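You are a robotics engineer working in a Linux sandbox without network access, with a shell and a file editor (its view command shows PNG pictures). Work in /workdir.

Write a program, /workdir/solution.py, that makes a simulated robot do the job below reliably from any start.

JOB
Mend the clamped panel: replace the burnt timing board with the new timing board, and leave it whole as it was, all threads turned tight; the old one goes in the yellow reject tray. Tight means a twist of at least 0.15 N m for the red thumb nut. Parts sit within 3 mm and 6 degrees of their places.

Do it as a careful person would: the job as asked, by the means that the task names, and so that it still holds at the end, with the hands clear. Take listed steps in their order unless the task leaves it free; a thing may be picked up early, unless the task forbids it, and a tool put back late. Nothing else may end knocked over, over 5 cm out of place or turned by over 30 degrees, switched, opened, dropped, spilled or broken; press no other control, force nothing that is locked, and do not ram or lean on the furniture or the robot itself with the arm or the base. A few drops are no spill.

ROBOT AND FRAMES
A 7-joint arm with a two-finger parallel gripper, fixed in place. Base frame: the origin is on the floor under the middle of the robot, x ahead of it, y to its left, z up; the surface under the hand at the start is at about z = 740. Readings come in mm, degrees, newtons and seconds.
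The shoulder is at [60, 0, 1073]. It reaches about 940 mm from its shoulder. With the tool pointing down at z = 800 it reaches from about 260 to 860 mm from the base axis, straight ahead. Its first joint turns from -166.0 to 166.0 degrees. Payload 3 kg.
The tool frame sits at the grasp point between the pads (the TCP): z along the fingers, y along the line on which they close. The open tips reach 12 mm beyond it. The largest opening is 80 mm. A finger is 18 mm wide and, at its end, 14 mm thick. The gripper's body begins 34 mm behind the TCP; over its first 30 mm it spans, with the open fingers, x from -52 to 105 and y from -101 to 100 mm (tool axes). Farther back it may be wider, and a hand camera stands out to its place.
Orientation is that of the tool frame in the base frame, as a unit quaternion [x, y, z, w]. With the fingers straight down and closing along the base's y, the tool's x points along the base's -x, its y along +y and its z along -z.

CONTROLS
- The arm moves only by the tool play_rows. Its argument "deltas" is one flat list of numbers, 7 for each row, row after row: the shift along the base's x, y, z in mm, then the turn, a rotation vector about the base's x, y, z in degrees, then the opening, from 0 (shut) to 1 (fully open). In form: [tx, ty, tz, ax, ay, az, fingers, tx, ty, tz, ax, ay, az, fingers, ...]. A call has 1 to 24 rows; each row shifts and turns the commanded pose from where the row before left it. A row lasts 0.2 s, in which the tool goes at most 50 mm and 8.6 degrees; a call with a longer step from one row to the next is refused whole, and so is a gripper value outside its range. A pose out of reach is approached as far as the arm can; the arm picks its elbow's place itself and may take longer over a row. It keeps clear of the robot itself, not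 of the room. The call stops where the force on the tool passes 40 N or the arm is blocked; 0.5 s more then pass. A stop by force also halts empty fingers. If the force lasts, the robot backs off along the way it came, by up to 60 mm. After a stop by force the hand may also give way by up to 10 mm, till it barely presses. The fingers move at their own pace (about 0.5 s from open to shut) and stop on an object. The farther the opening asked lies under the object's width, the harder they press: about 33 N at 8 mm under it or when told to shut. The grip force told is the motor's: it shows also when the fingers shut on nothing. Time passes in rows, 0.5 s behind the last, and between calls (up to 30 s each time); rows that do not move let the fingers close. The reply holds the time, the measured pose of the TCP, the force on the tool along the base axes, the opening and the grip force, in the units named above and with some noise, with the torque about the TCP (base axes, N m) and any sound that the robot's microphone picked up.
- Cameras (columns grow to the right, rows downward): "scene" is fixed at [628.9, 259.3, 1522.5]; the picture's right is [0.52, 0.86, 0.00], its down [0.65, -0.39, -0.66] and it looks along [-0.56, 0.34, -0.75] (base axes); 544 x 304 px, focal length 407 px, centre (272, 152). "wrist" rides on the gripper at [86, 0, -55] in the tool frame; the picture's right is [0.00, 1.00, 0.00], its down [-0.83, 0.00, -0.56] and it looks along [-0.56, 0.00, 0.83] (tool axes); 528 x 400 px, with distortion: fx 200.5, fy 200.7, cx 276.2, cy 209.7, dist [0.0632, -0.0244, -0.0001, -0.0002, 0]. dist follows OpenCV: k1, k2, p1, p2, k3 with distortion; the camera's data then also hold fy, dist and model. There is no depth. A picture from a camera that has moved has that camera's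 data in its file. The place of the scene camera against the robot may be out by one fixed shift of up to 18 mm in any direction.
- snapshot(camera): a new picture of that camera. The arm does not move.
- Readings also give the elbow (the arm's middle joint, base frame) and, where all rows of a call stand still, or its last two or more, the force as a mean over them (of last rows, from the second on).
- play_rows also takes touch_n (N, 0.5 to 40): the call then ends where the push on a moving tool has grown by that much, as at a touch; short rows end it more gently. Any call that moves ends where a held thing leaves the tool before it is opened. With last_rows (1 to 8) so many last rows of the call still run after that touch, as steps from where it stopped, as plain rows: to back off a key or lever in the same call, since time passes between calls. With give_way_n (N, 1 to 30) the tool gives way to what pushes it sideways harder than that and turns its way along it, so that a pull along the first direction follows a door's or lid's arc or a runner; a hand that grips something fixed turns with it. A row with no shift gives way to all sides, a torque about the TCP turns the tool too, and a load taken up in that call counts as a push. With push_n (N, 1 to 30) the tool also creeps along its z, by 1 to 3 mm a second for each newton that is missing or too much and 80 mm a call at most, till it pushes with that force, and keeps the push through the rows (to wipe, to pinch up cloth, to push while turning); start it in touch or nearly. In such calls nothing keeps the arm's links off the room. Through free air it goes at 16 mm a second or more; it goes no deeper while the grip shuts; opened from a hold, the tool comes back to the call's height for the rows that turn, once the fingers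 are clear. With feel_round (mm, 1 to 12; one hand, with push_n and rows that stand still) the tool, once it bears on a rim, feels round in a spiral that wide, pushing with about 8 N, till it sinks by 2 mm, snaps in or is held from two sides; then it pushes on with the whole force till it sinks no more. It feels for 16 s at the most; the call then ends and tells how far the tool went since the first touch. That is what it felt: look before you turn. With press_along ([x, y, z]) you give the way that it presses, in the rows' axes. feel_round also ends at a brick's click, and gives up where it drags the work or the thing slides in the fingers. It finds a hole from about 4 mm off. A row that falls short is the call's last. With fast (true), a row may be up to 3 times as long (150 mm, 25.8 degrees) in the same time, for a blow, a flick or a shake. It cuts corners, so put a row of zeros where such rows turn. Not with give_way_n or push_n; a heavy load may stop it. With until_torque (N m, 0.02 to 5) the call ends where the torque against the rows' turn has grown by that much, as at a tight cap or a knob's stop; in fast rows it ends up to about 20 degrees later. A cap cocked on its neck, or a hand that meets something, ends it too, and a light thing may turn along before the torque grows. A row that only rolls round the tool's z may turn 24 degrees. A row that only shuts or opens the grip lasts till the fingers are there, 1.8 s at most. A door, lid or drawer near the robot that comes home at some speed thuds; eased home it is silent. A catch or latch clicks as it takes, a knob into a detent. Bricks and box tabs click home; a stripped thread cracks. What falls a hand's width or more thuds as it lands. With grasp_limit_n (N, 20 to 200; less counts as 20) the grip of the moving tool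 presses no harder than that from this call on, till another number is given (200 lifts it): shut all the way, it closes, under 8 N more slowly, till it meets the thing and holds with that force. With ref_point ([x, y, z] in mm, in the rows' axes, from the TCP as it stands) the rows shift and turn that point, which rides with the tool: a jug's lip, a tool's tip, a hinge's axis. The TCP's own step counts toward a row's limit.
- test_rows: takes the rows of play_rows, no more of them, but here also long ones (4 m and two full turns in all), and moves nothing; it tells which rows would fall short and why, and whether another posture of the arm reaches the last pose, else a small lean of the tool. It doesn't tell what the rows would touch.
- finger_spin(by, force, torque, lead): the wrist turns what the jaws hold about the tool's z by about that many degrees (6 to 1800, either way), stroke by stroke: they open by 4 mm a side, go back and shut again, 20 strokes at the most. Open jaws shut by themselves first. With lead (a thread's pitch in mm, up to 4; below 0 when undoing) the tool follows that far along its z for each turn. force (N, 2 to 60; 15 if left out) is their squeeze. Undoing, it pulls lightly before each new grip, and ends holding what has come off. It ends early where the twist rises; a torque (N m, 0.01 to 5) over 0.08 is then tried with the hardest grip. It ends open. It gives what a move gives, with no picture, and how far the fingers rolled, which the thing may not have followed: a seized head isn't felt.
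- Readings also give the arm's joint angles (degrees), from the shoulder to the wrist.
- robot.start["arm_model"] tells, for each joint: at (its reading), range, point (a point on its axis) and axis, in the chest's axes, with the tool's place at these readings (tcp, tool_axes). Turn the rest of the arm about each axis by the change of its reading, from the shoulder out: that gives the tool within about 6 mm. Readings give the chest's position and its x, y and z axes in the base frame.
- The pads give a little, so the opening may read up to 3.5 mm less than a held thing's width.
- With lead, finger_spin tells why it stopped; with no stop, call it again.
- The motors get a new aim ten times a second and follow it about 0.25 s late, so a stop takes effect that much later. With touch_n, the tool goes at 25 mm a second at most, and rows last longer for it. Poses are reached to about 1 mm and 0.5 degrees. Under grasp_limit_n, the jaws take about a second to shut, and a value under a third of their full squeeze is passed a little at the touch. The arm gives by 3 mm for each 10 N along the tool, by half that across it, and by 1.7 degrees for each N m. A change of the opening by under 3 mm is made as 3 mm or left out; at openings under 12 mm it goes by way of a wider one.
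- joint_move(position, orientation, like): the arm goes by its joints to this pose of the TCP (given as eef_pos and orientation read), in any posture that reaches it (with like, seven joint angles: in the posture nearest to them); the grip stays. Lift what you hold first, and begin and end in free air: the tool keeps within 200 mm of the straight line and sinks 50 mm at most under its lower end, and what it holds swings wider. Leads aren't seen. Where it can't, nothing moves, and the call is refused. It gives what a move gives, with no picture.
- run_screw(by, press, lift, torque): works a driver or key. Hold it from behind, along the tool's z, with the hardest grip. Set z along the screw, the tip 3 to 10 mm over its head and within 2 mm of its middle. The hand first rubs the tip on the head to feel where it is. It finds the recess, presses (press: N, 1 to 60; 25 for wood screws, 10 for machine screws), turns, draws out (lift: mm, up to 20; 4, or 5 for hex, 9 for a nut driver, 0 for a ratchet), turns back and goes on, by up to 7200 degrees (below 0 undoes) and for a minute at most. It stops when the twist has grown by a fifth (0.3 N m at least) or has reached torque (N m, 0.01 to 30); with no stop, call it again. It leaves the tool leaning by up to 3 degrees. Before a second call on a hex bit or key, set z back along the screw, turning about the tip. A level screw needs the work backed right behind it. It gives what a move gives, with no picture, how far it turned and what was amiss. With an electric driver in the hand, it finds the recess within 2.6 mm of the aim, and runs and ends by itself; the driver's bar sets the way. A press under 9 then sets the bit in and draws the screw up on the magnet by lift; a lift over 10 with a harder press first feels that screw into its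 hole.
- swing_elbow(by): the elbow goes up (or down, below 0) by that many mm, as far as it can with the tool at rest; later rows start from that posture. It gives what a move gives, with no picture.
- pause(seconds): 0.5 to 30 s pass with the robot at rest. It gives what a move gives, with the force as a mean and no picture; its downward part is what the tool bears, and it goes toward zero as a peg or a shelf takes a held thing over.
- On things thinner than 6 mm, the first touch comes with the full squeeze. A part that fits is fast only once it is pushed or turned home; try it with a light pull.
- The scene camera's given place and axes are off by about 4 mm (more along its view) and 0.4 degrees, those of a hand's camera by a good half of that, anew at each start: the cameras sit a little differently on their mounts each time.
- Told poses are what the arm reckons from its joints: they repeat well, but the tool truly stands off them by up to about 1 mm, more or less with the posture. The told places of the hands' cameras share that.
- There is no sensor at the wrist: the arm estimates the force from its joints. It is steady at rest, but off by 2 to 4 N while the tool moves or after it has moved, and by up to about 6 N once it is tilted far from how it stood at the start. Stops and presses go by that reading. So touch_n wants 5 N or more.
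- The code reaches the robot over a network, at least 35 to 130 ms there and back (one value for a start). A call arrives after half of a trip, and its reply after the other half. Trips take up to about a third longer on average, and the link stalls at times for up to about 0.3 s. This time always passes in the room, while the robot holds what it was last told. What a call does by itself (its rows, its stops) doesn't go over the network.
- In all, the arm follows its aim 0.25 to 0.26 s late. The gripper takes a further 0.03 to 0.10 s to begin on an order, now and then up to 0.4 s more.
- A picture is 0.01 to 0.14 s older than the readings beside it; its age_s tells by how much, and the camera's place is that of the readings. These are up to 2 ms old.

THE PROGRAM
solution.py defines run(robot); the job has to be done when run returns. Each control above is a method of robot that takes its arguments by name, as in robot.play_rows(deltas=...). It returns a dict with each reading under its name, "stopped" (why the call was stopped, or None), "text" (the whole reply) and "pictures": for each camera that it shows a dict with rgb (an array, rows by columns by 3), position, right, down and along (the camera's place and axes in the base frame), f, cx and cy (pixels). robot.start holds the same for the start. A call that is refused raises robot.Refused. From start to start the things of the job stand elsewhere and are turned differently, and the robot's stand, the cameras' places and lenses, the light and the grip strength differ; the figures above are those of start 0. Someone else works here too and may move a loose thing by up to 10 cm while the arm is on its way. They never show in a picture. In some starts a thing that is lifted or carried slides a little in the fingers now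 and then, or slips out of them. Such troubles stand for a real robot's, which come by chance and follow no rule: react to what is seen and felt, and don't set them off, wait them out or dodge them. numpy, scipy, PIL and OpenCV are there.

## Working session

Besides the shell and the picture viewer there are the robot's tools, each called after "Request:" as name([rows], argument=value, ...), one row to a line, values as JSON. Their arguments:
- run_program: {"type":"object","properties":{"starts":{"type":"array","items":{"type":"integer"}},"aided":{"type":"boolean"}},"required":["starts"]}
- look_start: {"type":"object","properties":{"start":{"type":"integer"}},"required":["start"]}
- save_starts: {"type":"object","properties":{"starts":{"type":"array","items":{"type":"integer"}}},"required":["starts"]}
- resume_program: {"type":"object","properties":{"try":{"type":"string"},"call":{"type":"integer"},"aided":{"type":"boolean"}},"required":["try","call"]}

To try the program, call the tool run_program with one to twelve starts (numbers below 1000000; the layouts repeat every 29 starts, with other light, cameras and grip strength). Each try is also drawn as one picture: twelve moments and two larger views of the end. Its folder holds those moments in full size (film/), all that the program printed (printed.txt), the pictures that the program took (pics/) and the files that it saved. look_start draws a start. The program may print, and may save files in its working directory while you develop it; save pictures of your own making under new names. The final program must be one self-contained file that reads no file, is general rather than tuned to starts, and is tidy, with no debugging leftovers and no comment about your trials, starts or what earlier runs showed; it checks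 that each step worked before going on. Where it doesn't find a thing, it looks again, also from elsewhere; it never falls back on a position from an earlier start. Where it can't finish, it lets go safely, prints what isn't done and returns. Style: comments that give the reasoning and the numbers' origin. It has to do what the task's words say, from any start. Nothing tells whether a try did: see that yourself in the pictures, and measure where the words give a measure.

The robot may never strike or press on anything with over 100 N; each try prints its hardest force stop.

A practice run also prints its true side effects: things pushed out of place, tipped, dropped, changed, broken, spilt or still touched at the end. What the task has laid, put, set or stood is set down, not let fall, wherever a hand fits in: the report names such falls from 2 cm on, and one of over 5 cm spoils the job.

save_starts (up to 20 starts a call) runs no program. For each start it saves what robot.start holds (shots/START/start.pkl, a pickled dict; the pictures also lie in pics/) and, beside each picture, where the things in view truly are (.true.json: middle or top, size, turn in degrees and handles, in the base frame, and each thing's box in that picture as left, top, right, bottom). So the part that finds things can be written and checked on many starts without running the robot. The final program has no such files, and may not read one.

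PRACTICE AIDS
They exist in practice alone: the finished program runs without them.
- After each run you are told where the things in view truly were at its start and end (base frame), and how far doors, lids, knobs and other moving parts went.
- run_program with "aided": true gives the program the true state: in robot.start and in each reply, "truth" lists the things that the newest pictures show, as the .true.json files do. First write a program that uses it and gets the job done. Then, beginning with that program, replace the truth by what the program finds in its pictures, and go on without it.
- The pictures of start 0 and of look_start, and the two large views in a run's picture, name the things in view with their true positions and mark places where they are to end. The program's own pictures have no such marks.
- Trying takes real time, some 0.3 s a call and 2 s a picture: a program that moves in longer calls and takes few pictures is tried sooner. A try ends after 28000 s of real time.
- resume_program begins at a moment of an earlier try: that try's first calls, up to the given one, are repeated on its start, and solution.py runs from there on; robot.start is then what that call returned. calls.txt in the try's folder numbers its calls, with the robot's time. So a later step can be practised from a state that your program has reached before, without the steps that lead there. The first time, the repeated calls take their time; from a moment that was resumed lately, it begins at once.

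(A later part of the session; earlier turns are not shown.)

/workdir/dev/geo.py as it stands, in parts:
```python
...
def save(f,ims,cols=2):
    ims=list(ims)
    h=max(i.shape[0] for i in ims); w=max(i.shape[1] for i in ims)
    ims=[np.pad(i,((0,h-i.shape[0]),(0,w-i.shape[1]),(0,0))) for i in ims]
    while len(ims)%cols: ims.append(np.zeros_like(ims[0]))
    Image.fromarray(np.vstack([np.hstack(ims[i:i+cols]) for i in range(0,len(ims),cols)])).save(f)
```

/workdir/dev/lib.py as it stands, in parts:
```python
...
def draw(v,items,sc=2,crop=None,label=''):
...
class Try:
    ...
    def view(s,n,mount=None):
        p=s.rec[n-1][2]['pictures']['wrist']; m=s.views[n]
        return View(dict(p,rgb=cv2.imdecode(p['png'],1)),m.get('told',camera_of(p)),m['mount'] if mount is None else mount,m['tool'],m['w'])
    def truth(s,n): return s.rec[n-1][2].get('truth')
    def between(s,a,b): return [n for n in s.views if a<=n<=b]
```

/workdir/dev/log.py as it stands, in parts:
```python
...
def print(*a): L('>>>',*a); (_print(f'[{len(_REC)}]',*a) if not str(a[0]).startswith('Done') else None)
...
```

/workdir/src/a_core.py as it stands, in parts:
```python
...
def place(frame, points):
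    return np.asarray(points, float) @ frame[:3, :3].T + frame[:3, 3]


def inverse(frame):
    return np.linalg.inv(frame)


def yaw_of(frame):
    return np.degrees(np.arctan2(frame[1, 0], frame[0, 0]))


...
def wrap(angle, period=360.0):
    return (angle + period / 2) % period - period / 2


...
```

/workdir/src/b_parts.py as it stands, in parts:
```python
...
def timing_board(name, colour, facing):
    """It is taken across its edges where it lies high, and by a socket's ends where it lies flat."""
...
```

```bash
cd /workdir && cat dev/log.py dev/mk.sh dev/sum dev/lg dev/show.py dev/lib.py; ls; ls runs 2>/dev/null | tail -3
```

```text
# ================= development layer =================
import pickle, json, traceback, os
np.set_printoptions(precision=2,suppress=True,linewidth=200)
_L=[]; _REC=[]; _VIEWS={}
def L(*a): _L.append(f"[{len(_REC)} {max([r[2].get('time',0) for r in _REC[-3:]] or [0]):.0f}s] "+' '.join(str(x) for x in a))
def _f(F): return np.r_[F[:3,3],yaw_of(F),tilt_of(F)]
class _Rec:
    def __init__(s,robot,replay=None,upto=0):
        s.r=robot; s.old=[]; s.dir=replay
        if replay:
            d=pickle.load(open(replay+'/rec.pkl','rb')); s.old=d['rec'][:upto]; s.start=d['start']
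        else: s.start=robot.start
        s.Refused=robot.Refused
    def __getattr__(s,name):
        def call(**k):
            n=len(_REC)
            if n<len(s.old):
                nm,_,r=s.old[n]
                assert nm==name,(n,nm,name)
                r=dict(r); 
                if r.get('pictures'):
                    r['pictures']={c:dict(p,rgb=cv2.imdecode(p['png'],1)) for c,p in r['pictures'].items()}
            else:
                k2=_inject(k) if name=='play_rows' else None
                r=getattr(s.r,name)(**(k2 or k))
                if k2: r=dict(r,stopped='injected drop')
            q=dict(r); q['pictures']={c:dict({a:b for a,b in p.items() if a!='rgb'},png=p['png'] if 'png' in p else cv2.imencode('.png',np.ascontiguousarray(p['rgb']))[1]) for c,p in (r.get('pictures') or {}).items()}
            _REC.append((name,k,q))
            if name=='play_rows':
                h=[x for x in r['text'].split('\n') if x.startswith('heard')]
                o={a:b for a,b in k.items() if a!='deltas'}
                if (r['stopped'] and not ('as much as was asked' in r['stopped'] and k.get('touch_n')==TOUCH)) or h or 'out of reach' in r['text']: L('   .',o,'p',r['eef_pos'],'F',r['ft_force'],'Tz',r['wrist_torque'][2],'w',r['grip_width'],(r['stopped'] or '')[:70],h,'OUT OF REACH' if 'out of reach' in r['text'] else '')
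            return r
        return call
def _truth(part):
    key={'nut':'red thumb nut','link':'amber cable link','cover':'shield cover'}.get(part.name.split()[-1],part.name)
    for nm,k,r in _REC[::-1]:
        if nm=='snapshot':
            c=place(part.frame if part is not _CELL[0].held else _CELL[0].arm.tool@_CELL[0].in_hand,(part.blocks[0][0],part.blocks[0][1],part.top/2))
            T=[t for t in r.get('truth') or [] if key in t['name'] and 'centre' in t]
            if not T: return ''
            t=min(T,key=lambda t:np.linalg.norm(c-t['centre'])); return f"| est-true {c-t['centre']} true yaw {t['yaw']} tilt {t.get('tilt')}"
_CELL=[None]
def _wrap(cls,name,after):
    f=getattr(cls,name)
    def g(self,*a,**k):
        r=f(self,*a,**k); after(self,r,*a,**k); return r
    setattr(cls,name,g)
_fit=fit
def fit(views,outlines,frame,slack,*a,**k):
    r=_fit(views,outlines,frame,slack,*a,**k); L('      fit',len(views),'n',len(outlines),outlines[0].tint,'d',between(frame,r[0]),'q %.2f'%r[1]); return r
def _look(s,v): _VIEWS[len(_REC)]=dict(mount=s.mount.copy(),told=v.told,tool=s.arm.tool,w=s.arm.width,panel=s.panel,parts={p.name:(p.frame if p is not s.held or s.in_hand is None else s.arm.tool@s.in_hand) for p in s.parts},held=s.held and s.held.name)
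_wrap(Cell,'look',_look)
def _th(s):
    key={'nut':'red thumb nut','link':'amber cable link','cover':'shield cover'}.get(s.held.name.split()[-1],s.held.name)
    T=[t for t in _REC[-1][2].get('truth') or [] if key in t['name'] and 'centre' in t]
    if not T: return ''
    t=min(T,key=lambda t:np.linalg.norm(s.arm.tool[:3,3]-t['centre']))
    return f"TRUE in hand {place(inverse(s.arm.tool),t['centre']).round(1)} yaw {wrap(t['yaw']-yaw_of(s.arm.tool)):.0f} tilt {t.get('tilt')}"
def _h(F): return np.r_[F[:3,3],wrap(yaw_of(F)),tilt_of(F)].round(1)
_wrap(Cell,'survey',lambda s,r,*a: L('survey panel',_f(s.panel),'mount',s.mount))
_wrap(Cell,'locate',lambda s,r,p: L('located',p.name,_f(inverse(s.panel)@p.frame),_truth(p)))
_wrap(Handler,'close_on',lambda s,r,p,g: L('holds',p.name,'g',p.grasps.index(g),'w',s.arm.width,'in',s.in_hand[:3,3].round(1),'sight',_h(s.as_seen),_th(s)))
_wrap(Handler,'check_hold',lambda s,r: L('hold check',s.held.name,'doubt %.1f'%r[1],'sight',_h(s.as_seen),_th(s)))
_wrap(Repair,'line_up',lambda s,r,*a: L('lined up; tool home',_f(r)))
_wrap(Arm,'feel',lambda s,r,*a: L('   feel short %.1f'%r,'p',s.tool[:3,3],'F',s.reply['ft_force']))
_wrap(Handler,'free_spots',lambda s,r,p: L('spots',p.name,[np.round((inverse(s.panel)@x)[:2,3]).tolist() for x in r]))
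_print=print
def print(*a): L('>>>',*a); (_print(f'[{len(_REC)}]',*a) if not str(a[0]).startswith('Done') else None)
_wrap(Arm,'take_posture',lambda s,r,h: L('posture',r,s.reply['eef_pos'],s.reply['joint angles'],s.reply['elbow'],s.reply['stopped']))
_wrap(Arm,'settle',lambda s,r,t: L('   settled',(between(s.tool,t).reshape(2,3)@t[:3,:3]).ravel().round(1),'j3',s.reply['joint angles'][2]))
_wrap(Repair,'is_tight',lambda s,r: L('tight?',r,['%.2f'%(a[2]['wrist_torque'][2]-b[2]['wrist_torque'][2]) for a,b in zip(_REC[-12:],_REC[-11:]) if len(a[1].get('deltas',[]))==28 and len(b[1].get('deltas',[]))==7]))
_wrap(Cell,'map_bench',lambda s,r: _VIEWS[len(_REC)].update(map=True))
_ins=Repair.insert
def _scan(s,home,height,spread,goes_in):
    arm=s.arm; nm=s.held.name; out=[]
    tool=s.line_up(home,height); ax=tool[:3,:3]
    h={'nut':8,'link':7,'cover':31,'board':32}[nm.split()[-1]]
    for u in (0,1):
        for d in (-2.4,-1.6,-.8,0,.8,1.6,2.4):
            T=moved(tool,np.r_[ax[:,u]*d,0,0,0]); arm.settle(lifted(T,h)); e=(arm.tool[:3,3]-tool[:3,3])@ax
            short=arm.feel(lifted(T,max(0,h-12)),0 if h>12 else 2,2)+max(0,h-12)
            out.append('(%.1f %.1f):%.0f'%(e[0],e[1],short)); arm.shift(tool[2,3]+h-arm.aim[2,3],4)
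        out.append('|')
    L('SCAN',nm,' '.join(out)); arm.shift(4)
    return _ins(s,home,height,spread,goes_in)
SCAN=False
Repair.insert=lambda *a: (_scan if SCAN else _ins)(*a)
DROP={}
_D=dict(budget=None,rng=None,done=set(),step='')
def _arm_drop(s,r,p,g):
    if _D['rng'] is None: _D['rng']=np.random.default_rng(int(np.asarray(s.robot.start['pictures']['wrist']['rgb'],np.int64).sum()))
    key=(_D['step'],p.name); _D['budget']=None
    if key not in _D['done'] and _D['rng'].random()<DROP.get(p.name.split()[-1],0): _D['budget']=int(_D['rng'].integers(5,22))
    _D['done'].add(key)
_wrap(Handler,'close_on',_arm_drop)
_att=Repair.attempt
def _attempt(s,name,step): _D['step']=name; return _att(s,name,step)
Repair.attempt=_attempt
def _inject(k):
    j=_CELL[0]
    if _D['budget'] is None or not j or not j.held or not j.arm.held_width or k.get('touch_n',14)!=14: return None
    R=np.array(k['deltas']).reshape(-1,7); b=_D['budget']
    if b>=len(R): _D['budget']-=len(R); return None
    _D['budget']=None; R=np.vstack([R,np.zeros((2,7))])[:min(b+2,20)]; R[-2:,6]=(j.arm.width+8)/80
    L('INJECT',j.held.name)
    return dict(deltas=np.vstack([R,np.zeros((4,7))]).ravel().tolist())
def _lost(s):
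    for nm,k,r in _REC[::-1]:
        if nm=='snapshot':
            L('TRUTH',[(t['name'][-5:],place(inverse(s.panel),t['centre']).round().tolist(),t.get('tilt')) for t in r.get('truth') or [] if any(w in t['name'] for w in ('nut','link','cover','ing board')) and 'leaf' not in t['name'] and 'centre' in t]); return
_lgs=Repair.let_go_safely
def _lgs2(s): _lost(s); _lgs(s)
Repair.let_go_safely=_lgs2
REPLAY=None
def run(robot):
    rec=_Rec(robot,*REPLAY) if REPLAY else _Rec(robot)
    try:
        job=Repair(rec); _CELL[0]=job; job.carry_out(); _print('end')
    except Exception:
        L(traceback.format_exc()); _print(traceback.format_exc()[-900:])
    finally:
        open('log.txt','w').write('\n'.join(_L)+'\n')
        pickle.dump(dict(start=rec.start,rec=_REC,views=_VIEWS),open('rec.pkl','wb'))
CROSS=False
_init=Repair.__init__
def _init2(s,robot):
    _init(s,robot)
    if CROSS and int(np.asarray(robot.start['pictures']['wrist']['rgb'],np.int64).sum())%2:
        L('>>> While CROSS'); f=s.fit_link
        def g(link):
            if len(link.grasps)==2: link.grasps=link.grasps[1:]
            return f(link)
        s.fit_link=g
Repair.__init__=_init2
#!/bin/bash
# mk.sh [trydir upto]  -> dev build ; mk.sh final -> clean build
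cd /workdir
if [ "$1" = final ]; then cat src/*.py > solution.py; else
cat src/*.py dev/log.py > solution.py
[ -n "$1" ] && echo "REPLAY=('/workdir/runs/$1',$2)" >> solution.py
fi
python -m pyflakes solution.py 2>/dev/null | grep -v redefinition; python -c "import ast;ast.parse(open('/workdir/solution.py').read())"
#!/bin/bash
# sum RUN : mishaps and what followed
for d in /workdir/runs/$1_*; do echo "== $(basename $d)"; grep -v "      fit" $d/log.txt | awk '/>>> While|>>> Stopped|TRUTH|Traceback|Error/{print; w=1; next} w&&/located/{print; w=0}' | sed 's/  */ /g; s/\[ /[/g; s/While trying to //; s/ [0-9]*s\]/]/; s/>>> //; s/| est-true \[[^]]*\]//; s/\(\.[0-9]\)[0-9]*/\1/g; s/Not done.*//' | cut -c1-${W:-150}; done
#!/bin/bash
# lg try [from-regex]
if [ -n "$2" ]; then sed -n "/$2/,\$p" /workdir/runs/$1/log.txt; else cat /workdir/runs/$1/log.txt; fi | grep -v "      fit" | sed 's/  */ /g; s/stopped in row//; s/the commanded pose.*\[\]//; s/\[ /[/g' | cut -c1-${W:-170}
exec(open('/workdir/dev/lib.py').read())
# show.py try from to [scale cols]
t=Try(sys.argv[1]); ns=t.between(int(sys.argv[2]),int(sys.argv[3])); sc=float(sys.argv[4]) if len(sys.argv)>4 else .75
ims=[]
for n in ns:
    im=cv2.resize((255*(t.view(n).rgb/255)**.8).astype(np.uint8),None,fx=sc,fy=sc,interpolation=cv2.INTER_AREA if sc<1 else cv2.INTER_CUBIC); cv2.putText(im,str(n),(4,16),0,.6,(0,255,0),2); ims.append(im)
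save('pics/m.png',ims,int(sys.argv[5]) if len(sys.argv)>5 else 4)
import sys,pickle,json,glob
sys.path.insert(0,'/workdir/dev')
from PIL import Image
for f in sorted(glob.glob('/workdir/src/*.py')): exec(compile(open(f).read(),f,'exec'))
def ld(f):
    if f.endswith('.pkl'): return pickle.load(open(f,'rb'))
    d=json.load(open(f[:-4]+'.json')); d['rgb']=np.array(Image.open(f).convert('RGB')); return d
TC=np.eye(4); 
_a=np.radians(34.1)
TC[:3]=np.column_stack([[0,1,0],[-np.cos(_a),0,-np.sin(_a)],[-np.sin(_a),0,np.cos(_a)],[86,0,-55]])
def mkview(f,mount=np.zeros(6),w=80):
    d=ld(f); c=camera_of(d); return View(d,c,mount,c@inverse(TC),w)
def draw(v,items,sc=2,crop=None,label=''):
    im=cv2.resize((255*(v.rgb/255)**0.75).astype(np.uint8),None,fx=sc,fy=sc,interpolation=cv2.INTER_CUBIC)
    cs,_=cv2.findContours(cv2.resize(1-v.clear,None,fx=sc,fy=sc,interpolation=0),cv2.RETR_LIST,cv2.CHAIN_APPROX_SIMPLE); cv2.drawContours(im,cs,-1,(255,255,0),1)
    for outl,fr in items:
        eye=place(inverse(fr),v.camera[:3,3])
        for o in outl:
            p=o.points.copy(); fa=np.sum((eye-p)*o.normals,1)>0
            if o.wall: p[fa,2]-=o.wall
            if o.wall is None: p=p[~fa]
            for u in v.project(place(fr,p)).clip(-99,3000): cv2.circle(im,tuple(np.round(((u+.5)*sc-.5)*16).astype(int).tolist()),14,(0,255,0),-1,cv2.LINE_AA,4)
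    if crop: im=np.ascontiguousarray(im[int(crop[1]*sc):int(crop[3]*sc),int(crop[0]*sc):int(crop[2]*sc)])
    cv2.putText(im,label,(4,14),0,0.5,(255,255,255),1)
    return im
from geo import save
np.set_printoptions(precision=2,suppress=True,linewidth=200)
class Try:
    def __init__(s,name):
        d=pickle.load(open(f'/workdir/runs/{name}/rec.pkl','rb')); s.rec=d['rec']; s.views=d['views']; s.start=d['start']
    def view(s,n,mount=None):
        p=s.rec[n-1][2]['pictures']['wrist']; m=s.views[n]
        return View(dict(p,rgb=cv2.imdecode(p['png'],1)),m.get('told',camera_of(p)),m['mount'] if mount is None else mount,m['tool'],m['w'])
    def truth(s,n): return s.rec[n-1][2].get('truth')
    def between(s,a,b): return [n for n in s.views if a<=n<=b]
dev
old
pics
runs
shots
solution.py
src
start0
035_start75
035_start76
035_start77
```

```bash
cd /workdir && W=140 dev/sum 035 | cut -c1-140 | head -120
```

```text
== 035_start64
[184] take off the shield cover: it slipped out of the fingers.
[189] located shield cover [-12.3 -8.1 42.6 -1.9 11.8]  true yaw -2.0 tilt 13
[252] lay the burnt board in the reject tray: it slipped out of the fingers.
[257] located burnt timing board [87.1 9.4 27.5 49.6 4.6]  true yaw 50.0 tilt 5
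[289] fit the new timing board: it slipped out of the fingers.
[296] located new timing board [228.4 -138.7 9.7 -6.2 10.1 ]  true yaw -5.0 tilt 0
[300] fit the new timing board: the new timing board has moved.
[303] located new timing board [228.1 -138.6 9.4 -6.3 9.8]  true yaw -5.0 tilt 0
[307] fit the new timing board: the fingers came down on something.
[310] located new timing board [228.6 -138.7 10.0 -6.5 10.1]  true yaw -5.0 tilt 0
[312] fit the new timing board: the new timing board has moved.
[315] located new timing board [228.6 -138.4 9.5 -6.4 10.1]  true yaw -5.0 tilt 0
[317] fit the new timing board: the new timing board has moved.
[320] located new timing board [228.8 -138.6 9.4 -6.2 10.0]  true yaw -5.0 tilt 0
[327] fit the new timing board: the fingers came down on something.
[330] located new timing board [228.8 -138.4 9.4 -6.3 10.0]  true yaw -5.0 tilt 0
[337] fit the new timing board: the fingers came down on something.
[337] TRUTH [('board', [226.0, -148.0, 21.0], 0), ('cover', [-74.0, -158.0, 15.0], 3), (' link', [57.0, -167.0, 4.0], 0), (' link', [17.0, -
[339] Stopped: it went wrong seven times. 
== 035_start69
[182] take off the shield cover: it slipped out of the fingers.
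[187] located shield cover [-0.3 1.0 31.7 0.0 0.5]  true yaw 0.0 tilt 3
[249] lay the burnt board in the reject tray: it slipped out of the fingers.
[254] located burnt timing board [144.7 3.1 16.3 83.6 28.4]  true yaw 83.0 tilt 28
[264] lay the burnt board in the reject tray: the fingers came down on something.
[267] located reject tray [240.1 20.2 -0.5 0.1 0.1]  true yaw 0.0 tilt 0
[275] lay the burnt board in the reject tray: the fingers came down on something.
[278] located reject tray [240.2 20.9 -0.4 0.3 0.1]  true yaw 0.0 tilt 0
[287] lay the burnt board in the reject tray: the fingers came down on something.
[290] located reject tray [240.7 21.1 -0.3 0.7 0.3 ]  true yaw 1.0 tilt 0
[299] lay the burnt board in the reject tray: the fingers came down on something.
[302] located reject tray [240.8 21.9 -0.4 0.9 0.2]  true yaw 1.0 tilt 0
[311] lay the burnt board in the reject tray: the fingers came down on something.
[314] located reject tray [240.0 22.0 -0.5 1.1 0.0]  true yaw 1.0 tilt 0
[327] lay the burnt board in the reject tray: the fingers came down on something.
[327] TRUTH [('board', [284.0, -130.0, 21.0], 0), ('cover', [-74.0, -159.0, 15.0], 3), (' link', [58.0, -165.0, 4.0], 0), (' link', [19.0, -
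[329] Stopped: it went wrong seven times. 
== 035_start70
[0] While CROSS
[178] located shield cover [-0.3 0.4 32.7 0.4 0.3]  true yaw 0.0 tilt 0
[233] lay the burnt board in the reject tray: it slipped out of the fingers.
[244] TRUTH [('board', [170.0, -200.0, 20.0], 0), ('cover', [-74.0, -157.0, 15.0], 3), (' link', [59.0, -163.0, 3.0], 0), (' link', [18.0, -
[246] Stopped: the burnt timing board wasn't found. 
== 035_start71
[0] While CROSS
[180] located shield cover [0.0 0.8 33.4 -0.1 3.1]  true yaw 0.0 tilt 1
[188] take off the shield cover: it slipped out of the fingers.
[193] located shield cover [-0.0 0.1 32.6 -0.2 1.2]  true yaw 0.0 tilt 3
[254] lay the burnt board in the reject tray: it slipped out of the fingers.
[261] located burnt timing board [161.6 24.4 21.4 64.2 1.3]  true yaw 64.0 tilt 2
[292] fit the new timing board: it slipped out of the fingers.
[297] located new timing board [136.3 -134.4 2.3 20.7 3.8 ]  true yaw 21.0 tilt 5
[340] plug in the left cable link: the fingers came down on something.
[343] located left cable link [58.4 -164.3 -0.7 0.2 1.5]  true yaw 0.0 tilt 0
[366] plug in the left cable link: the fingers came down on something.
[369] located left cable link [58.5 -164.3 -1.0 0.2 1.5]  true yaw 0.0 tilt 0
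[393] plug in the left cable link: the fingers came down on something.
[396] located left cable link [58.5 -164. -1.0 0.5 1.7]  true yaw 0.0 tilt 0
[422] plug in the left cable link: the fingers came down on something.
[425] located left cable link [58.4 -164.0 -1.2 0.4 2.1]  true yaw 0.0 tilt 0
[449] plug in the left cable link: the fingers came down on something.
[452] located left cable link [58.2 -164.1 -1.1 0.4 2.0]  true yaw 0.0 tilt 0
[475] plug in the left cable link: the fingers came down on something.
[478] located left cable link [58.3 -164.6 -0.8 0.2 0.9]  true yaw 0.0 tilt 0
[502] plug in the left cable link: the fingers came down on something.
[502] TRUTH [('board', [2.0, -10.0, 35.0], 0), ('cover', [-74.0, -159.0, 15.0], 3), (' link', [59.0, -166.0, 4.0], 0), (' link', [19.0, -164
[504] Stopped: it went wrong seven times. 
== 035_start72
[0] While CROSS
[177] located shield cover [-0.0 0.0 32.3 -0.5 0.8]  true yaw 0.0 tilt 3
[236] lay the burnt board in the reject tray: it slipped out of the fingers.
[241] located burnt timing board [87.5 -4.7 39.7 13.7 35.0]  true yaw 14.0 tilt 34
[251] lay the burnt board in the reject tray: the fingers came down on something.
[254] located reject tray [240.1 21.0 -0.4 0.0 0.1]  true yaw 0.0 tilt 0
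[262] lay the burnt board in the reject tray: the fingers came down on something.
[265] located reject tray [239.9 20.7 -0.4 -0.0 0.2]  true yaw 0.0 tilt 0
[273] lay the burnt board in the reject tray: the fingers came down on something.
[276] located reject tray [239.7 20.5 -0.1 -0.0 0.1]  true yaw 0.0 tilt 0
[284] lay the burnt board in the reject tray: the fingers came down on something.
[287] located reject tray [239.8 20.8 -0.7 -0.0 0.1]  true yaw 0.0 tilt 0
[295] lay the burnt board in the reject tray: the fingers came down on something.
[298] located reject tray [240.0 20.5 -0.3 0.0 0.1]  true yaw 0.0 tilt 0
[306] lay the burnt board in the reject tray: the fingers came down on something.
[306] TRUTH [('board', [272.0, -116.0, 21.0], 0), ('cover', [-73.0, -159.0, 15.0], 3), (' link', [58.0, -167.0, 4.0], 0), (' link', [19.0, -
[308] Stopped: it went wrong seven times. 
== 035_start73
[0] While CROSS
[177] located shield cover [0.6 1.0 33.0 0.1 2.8]  true yaw 0.0 tilt 2
[186] take off the shield cover: it slipped out of the fingers.
[191] located shield cover [0.6 0.5 32.6 -0.1 2.4]  true yaw 0.0 tilt 3
[249] lay the burnt board in the reject tray: it slipped out of the fingers.
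[256] located burnt timing board [127.4 10.7 24.5 60.0 26.9 ]  true yaw 60.0 tilt 27
[269] lay the burnt board in the reject tray: the fingers came down on something.
[272] located reject tray [242.0 18.6 -0.5 0.1 0.2 ]  true yaw 0.0 tilt 0
[281] lay the burnt board in the reject tray: the fingers came down on something.
[284] located reject tray [243.4 18.4 -0.8 0.3 0.1]  true yaw 0.0 tilt 0
[293] lay the burnt board in the reject tray: the fingers came down on something.
[296] located reject tray [243.6 18.3 -0.4 0.4 0.1]  true yaw 1.0 tilt 0
[305] lay the burnt board in the reject tray: the fingers came down on something.
[308] located reject tray [244.6 18.5 -0.5 0.4 0.2]  true yaw 1.0 tilt 0
[319] lay the burnt board in the reject tray: the fingers came down on something.
[322] located reject tray [244.4 18.8 -0.4 0.4 0.2]  true yaw 1.0 tilt 0
[356] fit the new timing board: it slipped out of the fingers.
[361] located new timing board [110.3 -105.0 19.6 -6.3 33.7]  true yaw -7.0 tilt 34
[414] plug in the left cable link: the fingers came down on something.
[417] located left cable link [57.8 -165.6 -0.9 0.1 2.1]  true yaw 0.0 tilt 0
[439] plug in the left cable link: the fingers came down on something.
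[442] located left cable link [57.9 -165.5 -0.9 0.1 2.1]  true yaw 0.0 tilt 0
[467] plug in the left cable link: the fingers came down on something.
[470] located left cable link [57.9 -165.6 -0.7 0.2 2.4]  true yaw 0.0 tilt 0
[493] plug in the left cable link: the fingers came down on something.
[496] located left cable link [57.6 -165.7 -0.8 -0.0 2.0]  true yaw 0.0 tilt 0
[518] plug in the left cable link: the fingers came down on something.
[521] located left cable link [57.8 -165.7 -0.9 0.0 1.9]  true yaw 0.0 tilt 0
[598] plug in the left cable link: the left cable link doesn't go in.
[606] located left cable link [57.8 -166.9 -0.5 90.5 0.2]  true yaw 91.0 tilt 0
[670] plug in the left cable link: the left cable link doesn't go in.
[670] TRUTH [('board', [-1.0, -9.0, 34.0], 0), ('cover', [-75.0, -157.0, 14.0], 3), (' link', [-31.0, -41.0, 48.0], 1), ('b nut', [-101.0, -
[674] Stopped: it went wrong seven times. 
```

```bash
cd /workdir && python dev/show.py 035_start64 289 302 1 3 && W=190 dev/lg 035_start64 "INJECT new" | head -30
```

```text
[288 442s] INJECT new timing board
[289 445s] . {} p [280.8, 580.6, 796.5] F [0.2, 0.5, -2.0] Tz -0.07 w 0.0 injected drop [] 
[289 445s] >>> While trying to fit the new timing board: it slipped out of the fingers.
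[296 455s] located new timing board [228.42 -138.73 9.78 -6.29 10.1 ] | est-true [1. -0.19 -7.87] true yaw -5.0 tilt 0
[298 456s] located new timing board [228.24 -138.74 10.42 -6.31 9.75] | est-true [0.84 -0.21 -7.26] true yaw -5.0 tilt 0
[300 458s] >>> While trying to fit the new timing board: the new timing board has moved.
[303 461s] located new timing board [228.12 -138.66 9.44 -6.3 9.86] | est-true [0.72 -0.14 -8.27] true yaw -5.0 tilt 0
[306 464s] settled [0.2 0.2 -0.3 0.1 -0.1 0. ] j3 1.6
[307 465s] feel short 6.7 p [332.3 545.5 776.7] F [1.0, -0.1, 0.0]
[307 465s] >>> While trying to fit the new timing board: the fingers came down on something.
[310 468s] located new timing board [228.61 -138.75 10.03 -6.53 10.17] | est-true [1.16 -0.23 -7.72] true yaw -5.0 tilt 0
[312 470s] >>> While trying to fit the new timing board: the new timing board has moved.
[315 474s] located new timing board [228.64 -138.49 9.57 -6.45 10.13] | est-true [1.21 0.03 -8.17] true yaw -5.0 tilt 0
[317 475s] >>> While trying to fit the new timing board: the new timing board has moved.
[320 478s] located new timing board [228.83 -138.69 9.47 -6.24 10.03] | est-true [1.43 -0.18 -8.29] true yaw -5.0 tilt 0
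[326 484s] settled [0.2 0.2 -0.4 -0. 0.1 0.1] j3 1.4
[327 485s] feel short 7.1 p [332.7 545.2 776.9] F [0.9, -0.8, -0.1]
[327 485s] >>> While trying to fit the new timing board: the fingers came down on something.
[330 488s] located new timing board [228.88 -138.45 9.42 -6.38 10.01] | est-true [1.47 0.05 -8.38] true yaw -5.0 tilt 0
[335 493s] settled [-0.2 -0. 0.6 -0.2 0.2 -0.3] j3 2.1
[337 496s] feel short 6.6 p [332.5 545.2 776.5] F [-1.0, 0.1, 0.3]
[337 496s] >>> While trying to fit the new timing board: the fingers came down on something.
[337 496s] TRUTH [('board', [226.0, -148.0, 21.0], 0), ('cover', [-74.0, -158.0, 15.0], 3), (' link', [57.0, -167.0, 4.0], 0), (' link', [17.0, -166.0, 4.0], 0), ('b nut', [-100.0, -226.0, 7
[339 499s] >>> Stopped: it went wrong seven times. Not done: fit the new timing board; plug in the left cable link; plug in the right cable link; put the shield cover on; tighten the left th
```

View /workdir/pics/m.png

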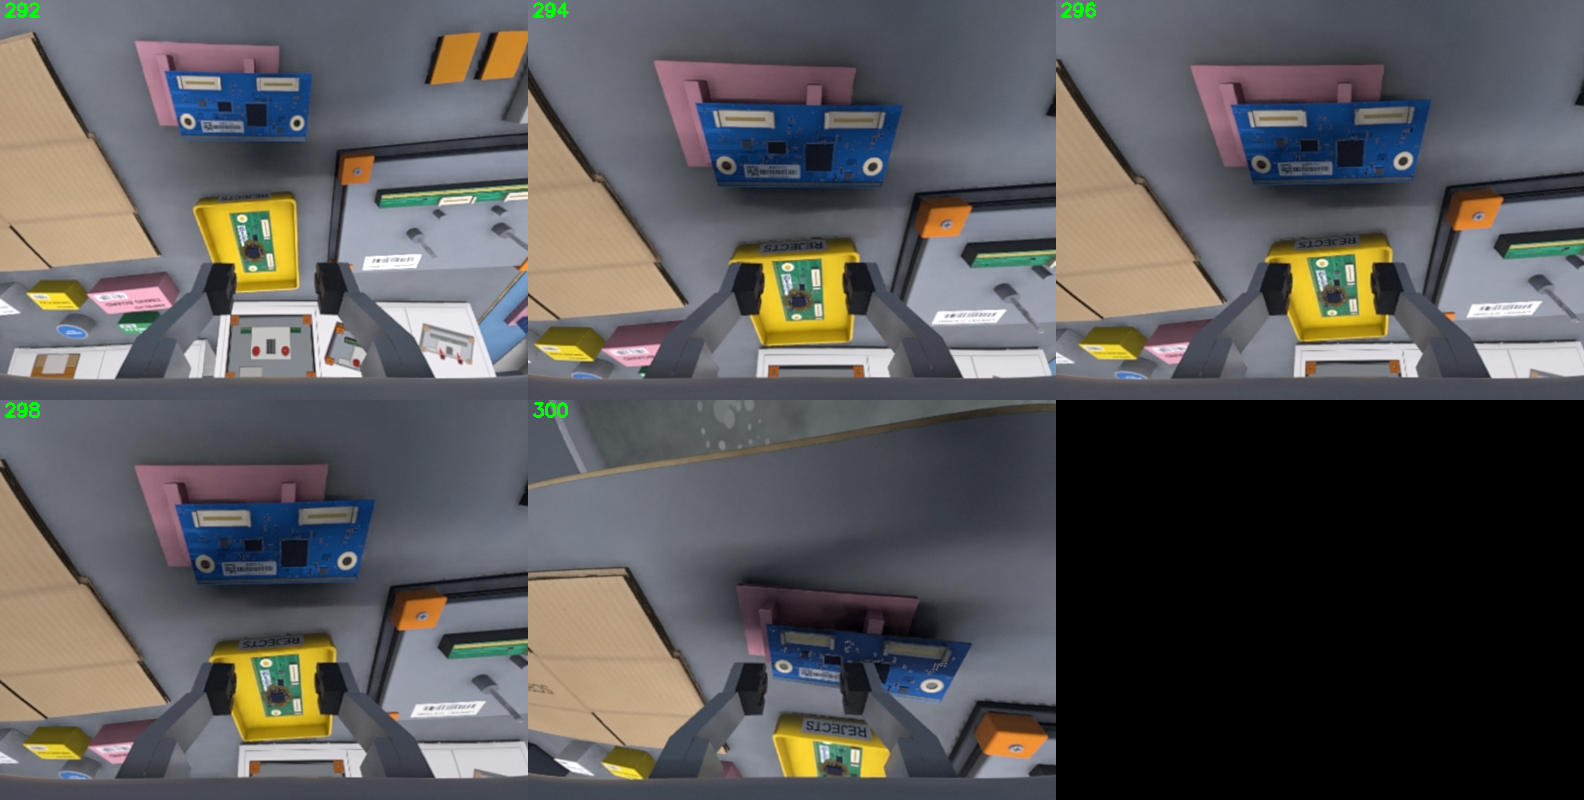

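```bash
cd /workdir && cat > dev/f1.py <<'E'
exec(open('/workdir/dev/lib.py').read())
t=Try('035_start64'); b=timing_board('new timing board','blue',0)
for x in t.truth(298):
    if 'new' in x['name'] or 'rest' in x['name']: print(x)
v=t.view(298); m=t.views[300]
F=m['parts']['new timing board']
ims=[draw(v,[],4,(130,50,400,200)),draw(v,[(b.outlines,F)],4,(130,50,400,200))]
save('pics/m.png',ims,1)
E
python dev/f1.py
```

```text
{'name': 'new timing board', 'centre': [307.0, 565.0, 761.0], 'size': [112.0, 50.0, 5.0], 'yaw': -5.0, 'tilt': 0, 'foot_top_z': [758.0, 763.0]}
{'name': 'board rest', 'centre': [330.0, 550.0, 749.0], 'size': [110.0, 60.0, 18.0], 'yaw': -6.0, 'tilt': 0, 'foot_top_z': [740.0, 758.0]}
```

View /workdir/pics/m.png

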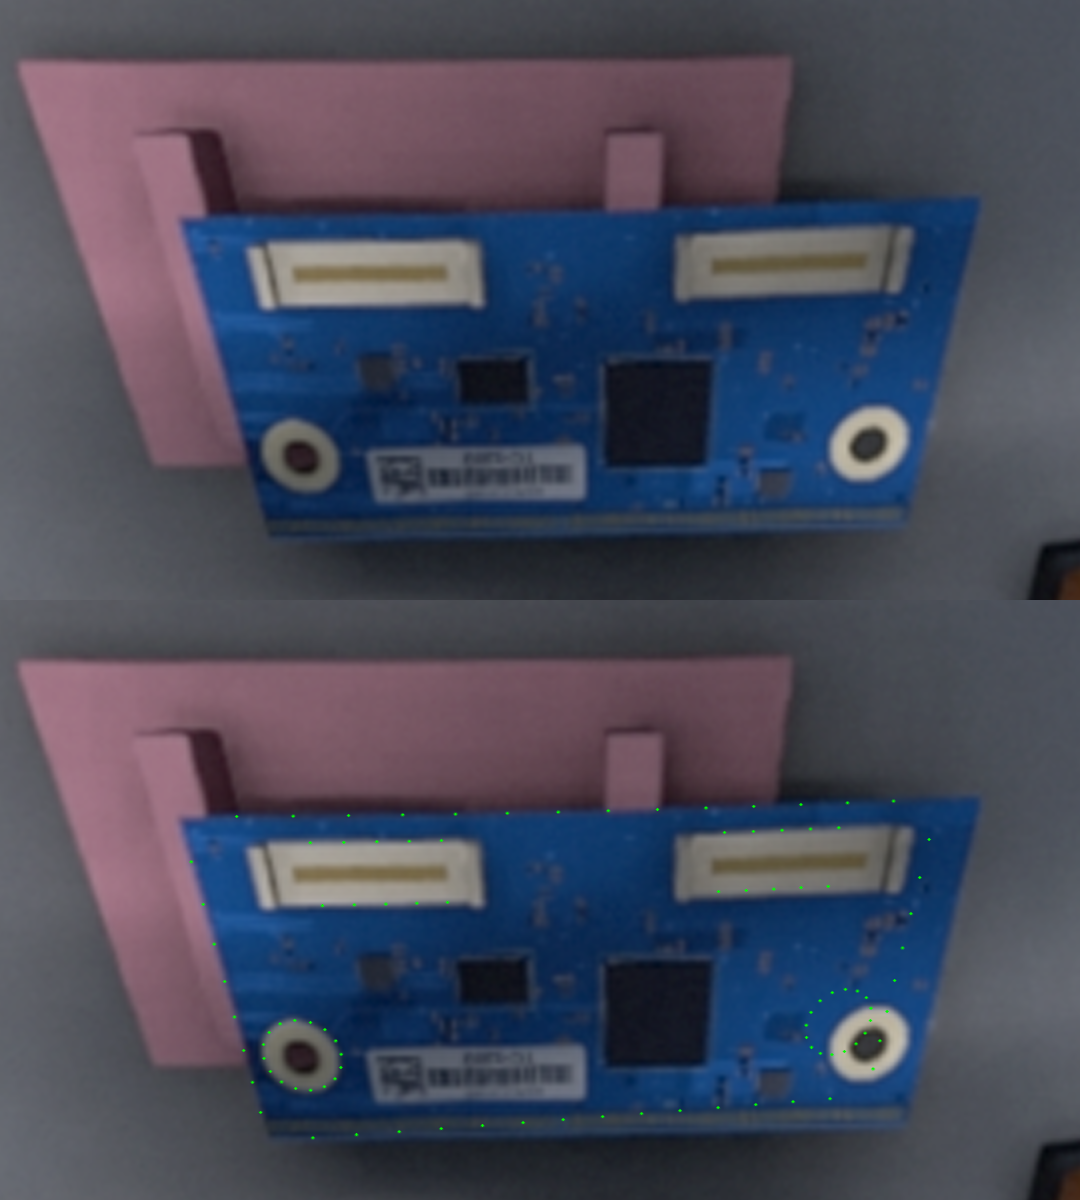

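```bash
cd /workdir && cat > dev/f2.py <<'E'
exec(open('/workdir/dev/lib.py').read())
b=timing_board('b','green',0); ims=[]
for name,a,z in (('035_start69',250,264),('035_start72',237,251),('035_start73',250,269),('035_start70',233,244)):
    t=Try(name); ns=t.between(a,z); ns=[ns[0]]+ns[-2:]
    for n in ns:
        F=t.views[n]['parts']['burnt timing board']
        ims.append(draw(t.view(n),[(b.outlines,F)],1,None,f'{name[-2:]} {n}'))
    P=t.views[ns[-1]]['panel']
    for x in t.truth(ns[-1])+t.truth(ns[0]):
        if 'burnt' in x['name']: print(name,place(inverse(P),x['centre']),wrap(x['yaw']-yaw_of(P)),x['tilt'],x['foot_top_z'],'est',place(inverse(P)@F,(0,-10,2.5)),(inverse(P)@F)[:3,2]); break
save('pics/m.png',ims,3)
E
python dev/f2.py
```

```text
035_start69 [154.6    1.28  13.63] 82.99876073512092 28 [740.0, 768.0] est [154.35   1.86  13.57] [ 0.48 -0.04  0.88]
035_start72 [ 90.35 -14.81  35.72] 14.071996797618425 34 [760.0, 793.0] est [ 89.65 -13.54  35.87] [ 0.14 -0.56  0.82]
035_start73 [136.55   5.23  21.51] 59.56881912200447 27 [740.0, 786.0] est [136.37   5.65  22.98] [ 0.45 -0.07  0.89]
035_start70 [153.15  19.98  23.85] 57.02025243501109 1 [760.0, 768.0] est [140.05  11.22  11.73] [-0.12 -0.36  0.93]
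```

View /workdir/pics/m.png

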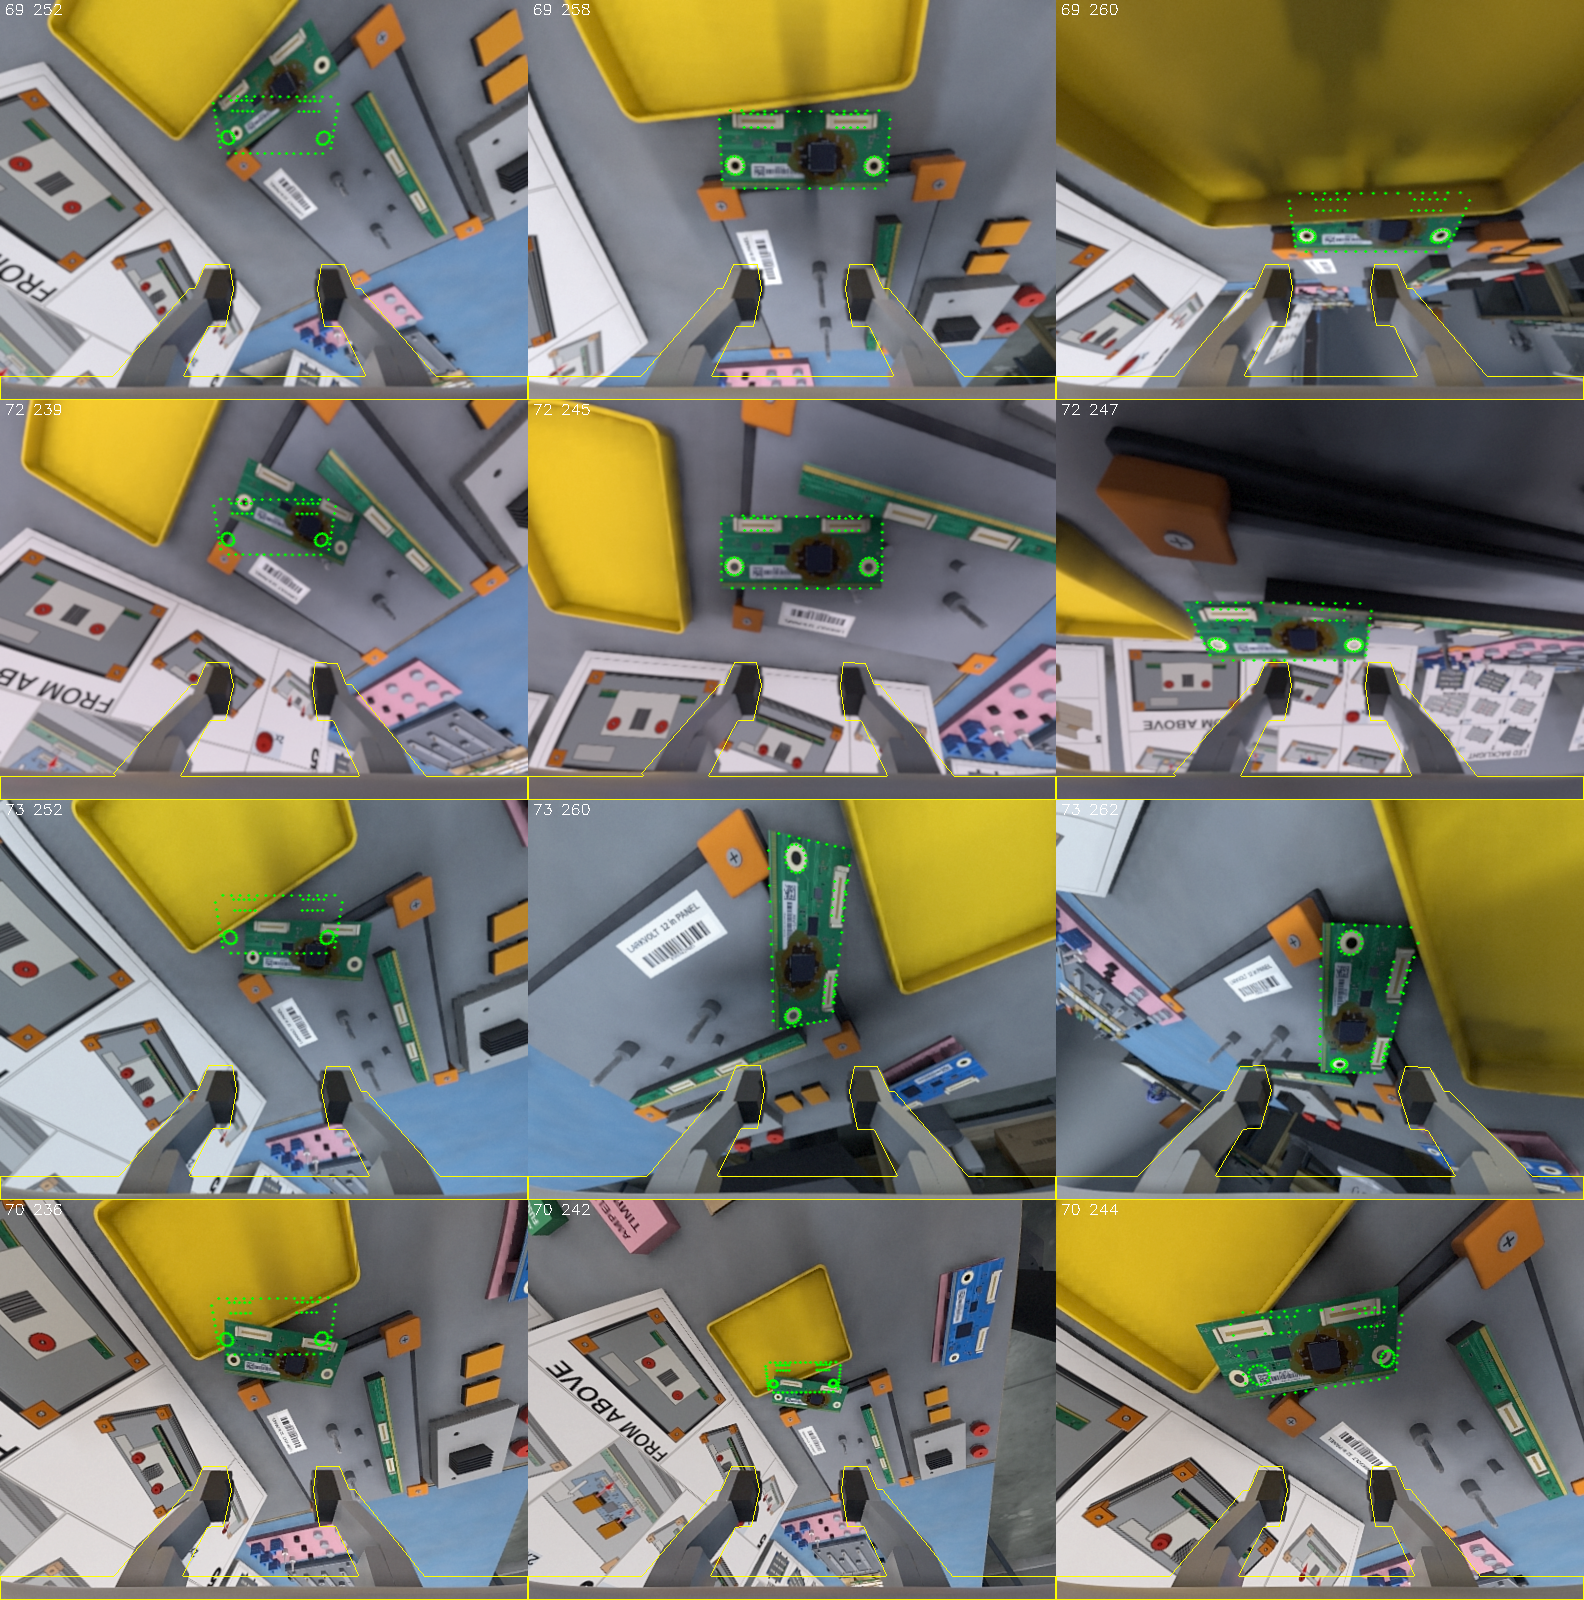

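```bash
cd /workdir && cat dev/bench.py; cat dev/exp_head.py; nproc; for t in 69 72 73; do W=150 dev/lg 035_start$t "INJECT burnt" | grep -E "feel|\. \{|holds" | head -7; echo; done; W=170 dev/lg 035_start75 | grep -B6 -A3 "right cable link: it slipped"
```

```text
exec(open('/workdir/dev/lib.py').read())
import re,os
# gather 'located' and in-hand views with truth
def key(n): return {'nut':'red thumb nut','link':'amber cable link','cover':'shield cover'}.get(n.split()[-1],n)
def gather():
    S=[]
    for d in sorted(glob.glob('/workdir/runs/0[12][67]_*/log.txt')):
        name=d.split('/')[-2]
        if name.startswith('026'): continue
        t=Try(name); g=None
        for line in open(d):
            m=re.match(r'\[(\d+) \d+s\] (located|holds|hold check) (.*?) (\[|g (\d)|doubt)',line)
            if not m: continue
            n=int(m[1]); kind=m[2]; part=m[3]
            if m[5]: g=int(m[5])
            if n not in t.views or not t.truth(n): continue
            V=t.views[n]; fr=V['parts'][part]
            T=[x for x in t.truth(n) if key(part) in x['name'] and 'centre' in x]
            if not T or fr is None: continue
            x=min(T,key=lambda x:np.linalg.norm(fr[:3,3]-x['centre']))
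            S.append(dict(run=name,n=n,kind=kind,part=part,g=g,pic=t.rec[n-1][2]['pictures']['wrist'],V=V,true=x))
    pickle.dump(S,open('/workdir/dev/bench.pkl','wb')); return S
def view_of(s):
    p=s['pic']; m=s['V']; return View(dict(p,rgb=cv2.imdecode(p['png'],1)),m.get('told',camera_of(p)),m['mount'],m['tool'],m['w'])
S=pickle.load(open('/workdir/dev/bench.pkl','rb')) if os.path.exists('/workdir/dev/bench.pkl') else gather()
def true_frame(s,mid):
    x=s['true']; return pose(*x['centre'],x['yaw'])@pose(*-np.array(mid))
def offsets(L,groups,reach=3.5):
    """per group: normal and z offset, split by facing"""
    for name,og in groups.items():
        R={True:[],False:[]}
        for v,fr,colour in L:
            o=og(colour); P,ac,edge,w,_=find_edges(v,[o],fr,reach)
            if not len(P): continue
            idx=[np.argmin(np.linalg.norm(o.points[:,:2]-p[:2],axis=1)) for p in P]; N=o.normals[idx]
            f=lambda Q: np.sum(v.project(place(fr,Q))*ac,1)
            fa=np.sum((place(inverse(fr),v.camera[:3,3])-P)*N,1)>0
            rows=np.column_stack([f(P+N)-f(P),f(P+[0,0,1])-f(P),edge-f(P)])
            for k in R: R[k]+=list(rows[fa==k])
        out=[]
        for k in (False,True):
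            A=np.array(R[k])
            if len(A)<20: out.append('-'); continue
            w=np.ones(len(A))
            for _ in range(6):
                x=np.linalg.solve((A[:,:2].T*w)@A[:,:2]+np.diag([.1,3]),(A[:,:2].T*w)@A[:,2]); r=A[:,:2]@x-A[:,2]; w=1/(1+(r/.8)**2)
            out.append('n %.2f z %.2f mad %.2f (%d, slope %.2f±%.2f)'%(*x,np.median(abs(r)),len(A),np.mean(A[:,1]/A[:,0]),np.std(A[:,1]/A[:,0])))
        print(name,'| away',out[0],'| facing',out[1])
import numpy as np
from scipy.spatial.transform import Rotation as Ro
def yaw(r): m=Ro.from_quat(r['orientation']).as_matrix(); return np.degrees(np.arctan2(m[1,0],m[0,0]))
O=34/80
def run(robot):
    S=[robot.start]
    def rows(R,**k):
        r=robot.play_rows(deltas=np.ravel(R).astype(float).tolist(),**k); S[0]=r
        if 'heard' in r['text']: print('!!',[l for l in r['text'].split('\n') if 'heard' in l])
        return r
    def nut():
        t=robot.snapshot(camera='wrist')['truth']; p=S[0]['eef_pos']
        t=min([x for x in t if 'nut' in x['name']],key=lambda x:np.linalg.norm(np.subtract(x['centre'],p))); return t['yaw']
    def turn(a,w,n=1,still=0,**k): return rows([[0,0,0,0,0,0,w]]+[[0,0,0,0,0,a/n,w]]*n+[[0,0,0,0,0,0,w]]*still,**k)
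    def back(y0=45): return turn(y0-yaw(S[0]),O,5)
    def tz(w,n=8):
        v=[rows([[0,0,0,0,0,0,w]])['wrist_torque'][2] for _ in range(n)]; return '%.2f±%.2f'%(np.mean(v),np.std(v))
2
[249 396s] . {} p [203.9, 694.4, 820.6] F [2.2, -1.3, 1.2] Tz 0.15 w 0.0 injected drop [] 
[261 414s] . {'touch_n': 9.0} p [263.3, 742.5, 776.6] F [0.0, 0.4, 2.3] Tz 0.36 w 37.1  7: the force on the tool changed by as much as was aske [] 
[262 415s] . {'touch_n': 9.0} p [263.1, 742.5, 776.2] F [-0.5, -0.6, 1.4] Tz 0.21 w 37.1  3: the force on the tool changed by as much as was aske [] 
[263 416s] . {'touch_n': 9.0} p [263.2, 742.3, 776.1] F [0.2, -1.2, 1.5] Tz 0.22 w 37.1  3: the force on the tool changed by as much as was aske [] 
[264 418s] feel short 20.3 p [263.1 742. 776.1] F [1.4, 0.8, 1.1]
[272 432s] . {'touch_n': 9.0} p [262.9, 741.6, 776.6] F [1.5, 1.0, 2.3] Tz 0.32 w 37.1  8: the force on the tool changed by as much as was aske [] 
[273 433s] . {'touch_n': 9.0} p [262.8, 741.5, 776.4] F [2.6, -0.2, 0.7] Tz 0.37 w 37.1  3: the force on the tool changed by as much as was aske [] 

[236 371s] . {} p [265.0, 640.8, 820.4] F [-2.9, -0.1, -0.9] Tz -0.06 w 0.0 injected drop [] 
[248 385s] . {'touch_n': 9.0} p [246.7, 616.7, 793.1] F [-1.0, 0.6, 1.3] Tz -0.02 w 37.0  6: the force on the tool passed its limit at 40 N (the [] 
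[249 386s] . {'touch_n': 9.0} p [246.7, 617.1, 792.5] F [-0.8, 0.1, 2.8] Tz -0.05 w 37.0  2: the force on the tool changed by as much as was aske [] 
[250 387s] . {'touch_n': 9.0} p [246.7, 617.1, 792.5] F [-0.2, -0.1, 3.2] Tz 0.05 w 37.0  3: the force on the tool changed by as much as was aske [] 
[251 388s] feel short 16.8 p [246.4 617.2 792.5] F [-0.2, 0.5, 1.0]
[259 398s] . {'touch_n': 9.0} p [246.3, 616.7, 792.5] F [0.1, 0.7, -0.3] Tz 0.0 w 37.0  6: the force on the tool changed by as much as was aske [] 
[260 400s] . {'touch_n': 9.0} p [246.4, 616.7, 792.5] F [-1.2, -0.1, -0.3] Tz -0.04 w 37.0  3: the force on the tool changed by as much as was aske []

[249 403s] . {} p [342.0, 645.9, 803.8] F [0.8, 1.8, -0.3] Tz 0.01 w 0.0 injected drop [] 
[269 434s] feel short 8.5 p [322.9 669.6 777.6] F [0.3, -0.5, 2.4]
[281 454s] feel short 10.2 p [324.4 668.8 778.2] F [-0.2, -0.9, 2.0]
[293 475s] feel short 9.4 p [324.2 668.5 777.6] F [-1.8, 0.2, 2.5]
[305 496s] feel short 6.5 p [321.3 668.5 775.9] F [-1.3, 0.8, 3.4]
[319 518s] feel short 10.1 p [325.6 668.3 778.4] F [0.7, -1.4, 3.0]
[330 540s] feel short -0.8 p [321.3 633.8 771.8] F [3.2, -3.7, 6.1]

[209 338s] located right cable link [30.37 -40.1 35.55 -0.11 0.06] | est-true [0.49 -0.15 0.68] true yaw 0.0 tilt 0
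[212 342s] settled [-0.3 -0. 0. 0.2 -0.1 0.2] j3 22.2
[213 343s] feel short -0.3 p [60. 622.6 790.7] F [0.7, 0.4, 2.6]
[214 344s] . {} p [60.6, 622.1, 790.8] F [0.1, 0.6, 2.1] Tz 0.25 w 30.1 ['heard: pop'] 
[215 344s] holds right cable link g 0 w 30.1 in [0.1 0.5 15.2] sight [1. 0.5 14.8 -0.5 3.5] TRUE in hand [-0.6 0.1 10.8] yaw 0 tilt 0
[217 348s] . {} p [48.4, 498.5, 796.9] F [0.1, 0.7, 2.0] Tz -0.19 w 0.0  9: the held thing left the tool;  
[217 348s] >>> While trying to take off the right cable link: it slipped out of the fingers.
[222 354s] located right cable link [19.49 -153.55 -0.08 1.06 0.82] | est-true [0.41 0.42 1.02] true yaw 1.0 tilt 0
[222 354s] >>> Done: take off the right cable link
[224 358s] spots left cable link [[58.0, -166.0], [84.0, -142.0], [84.0, -190.0]]
```

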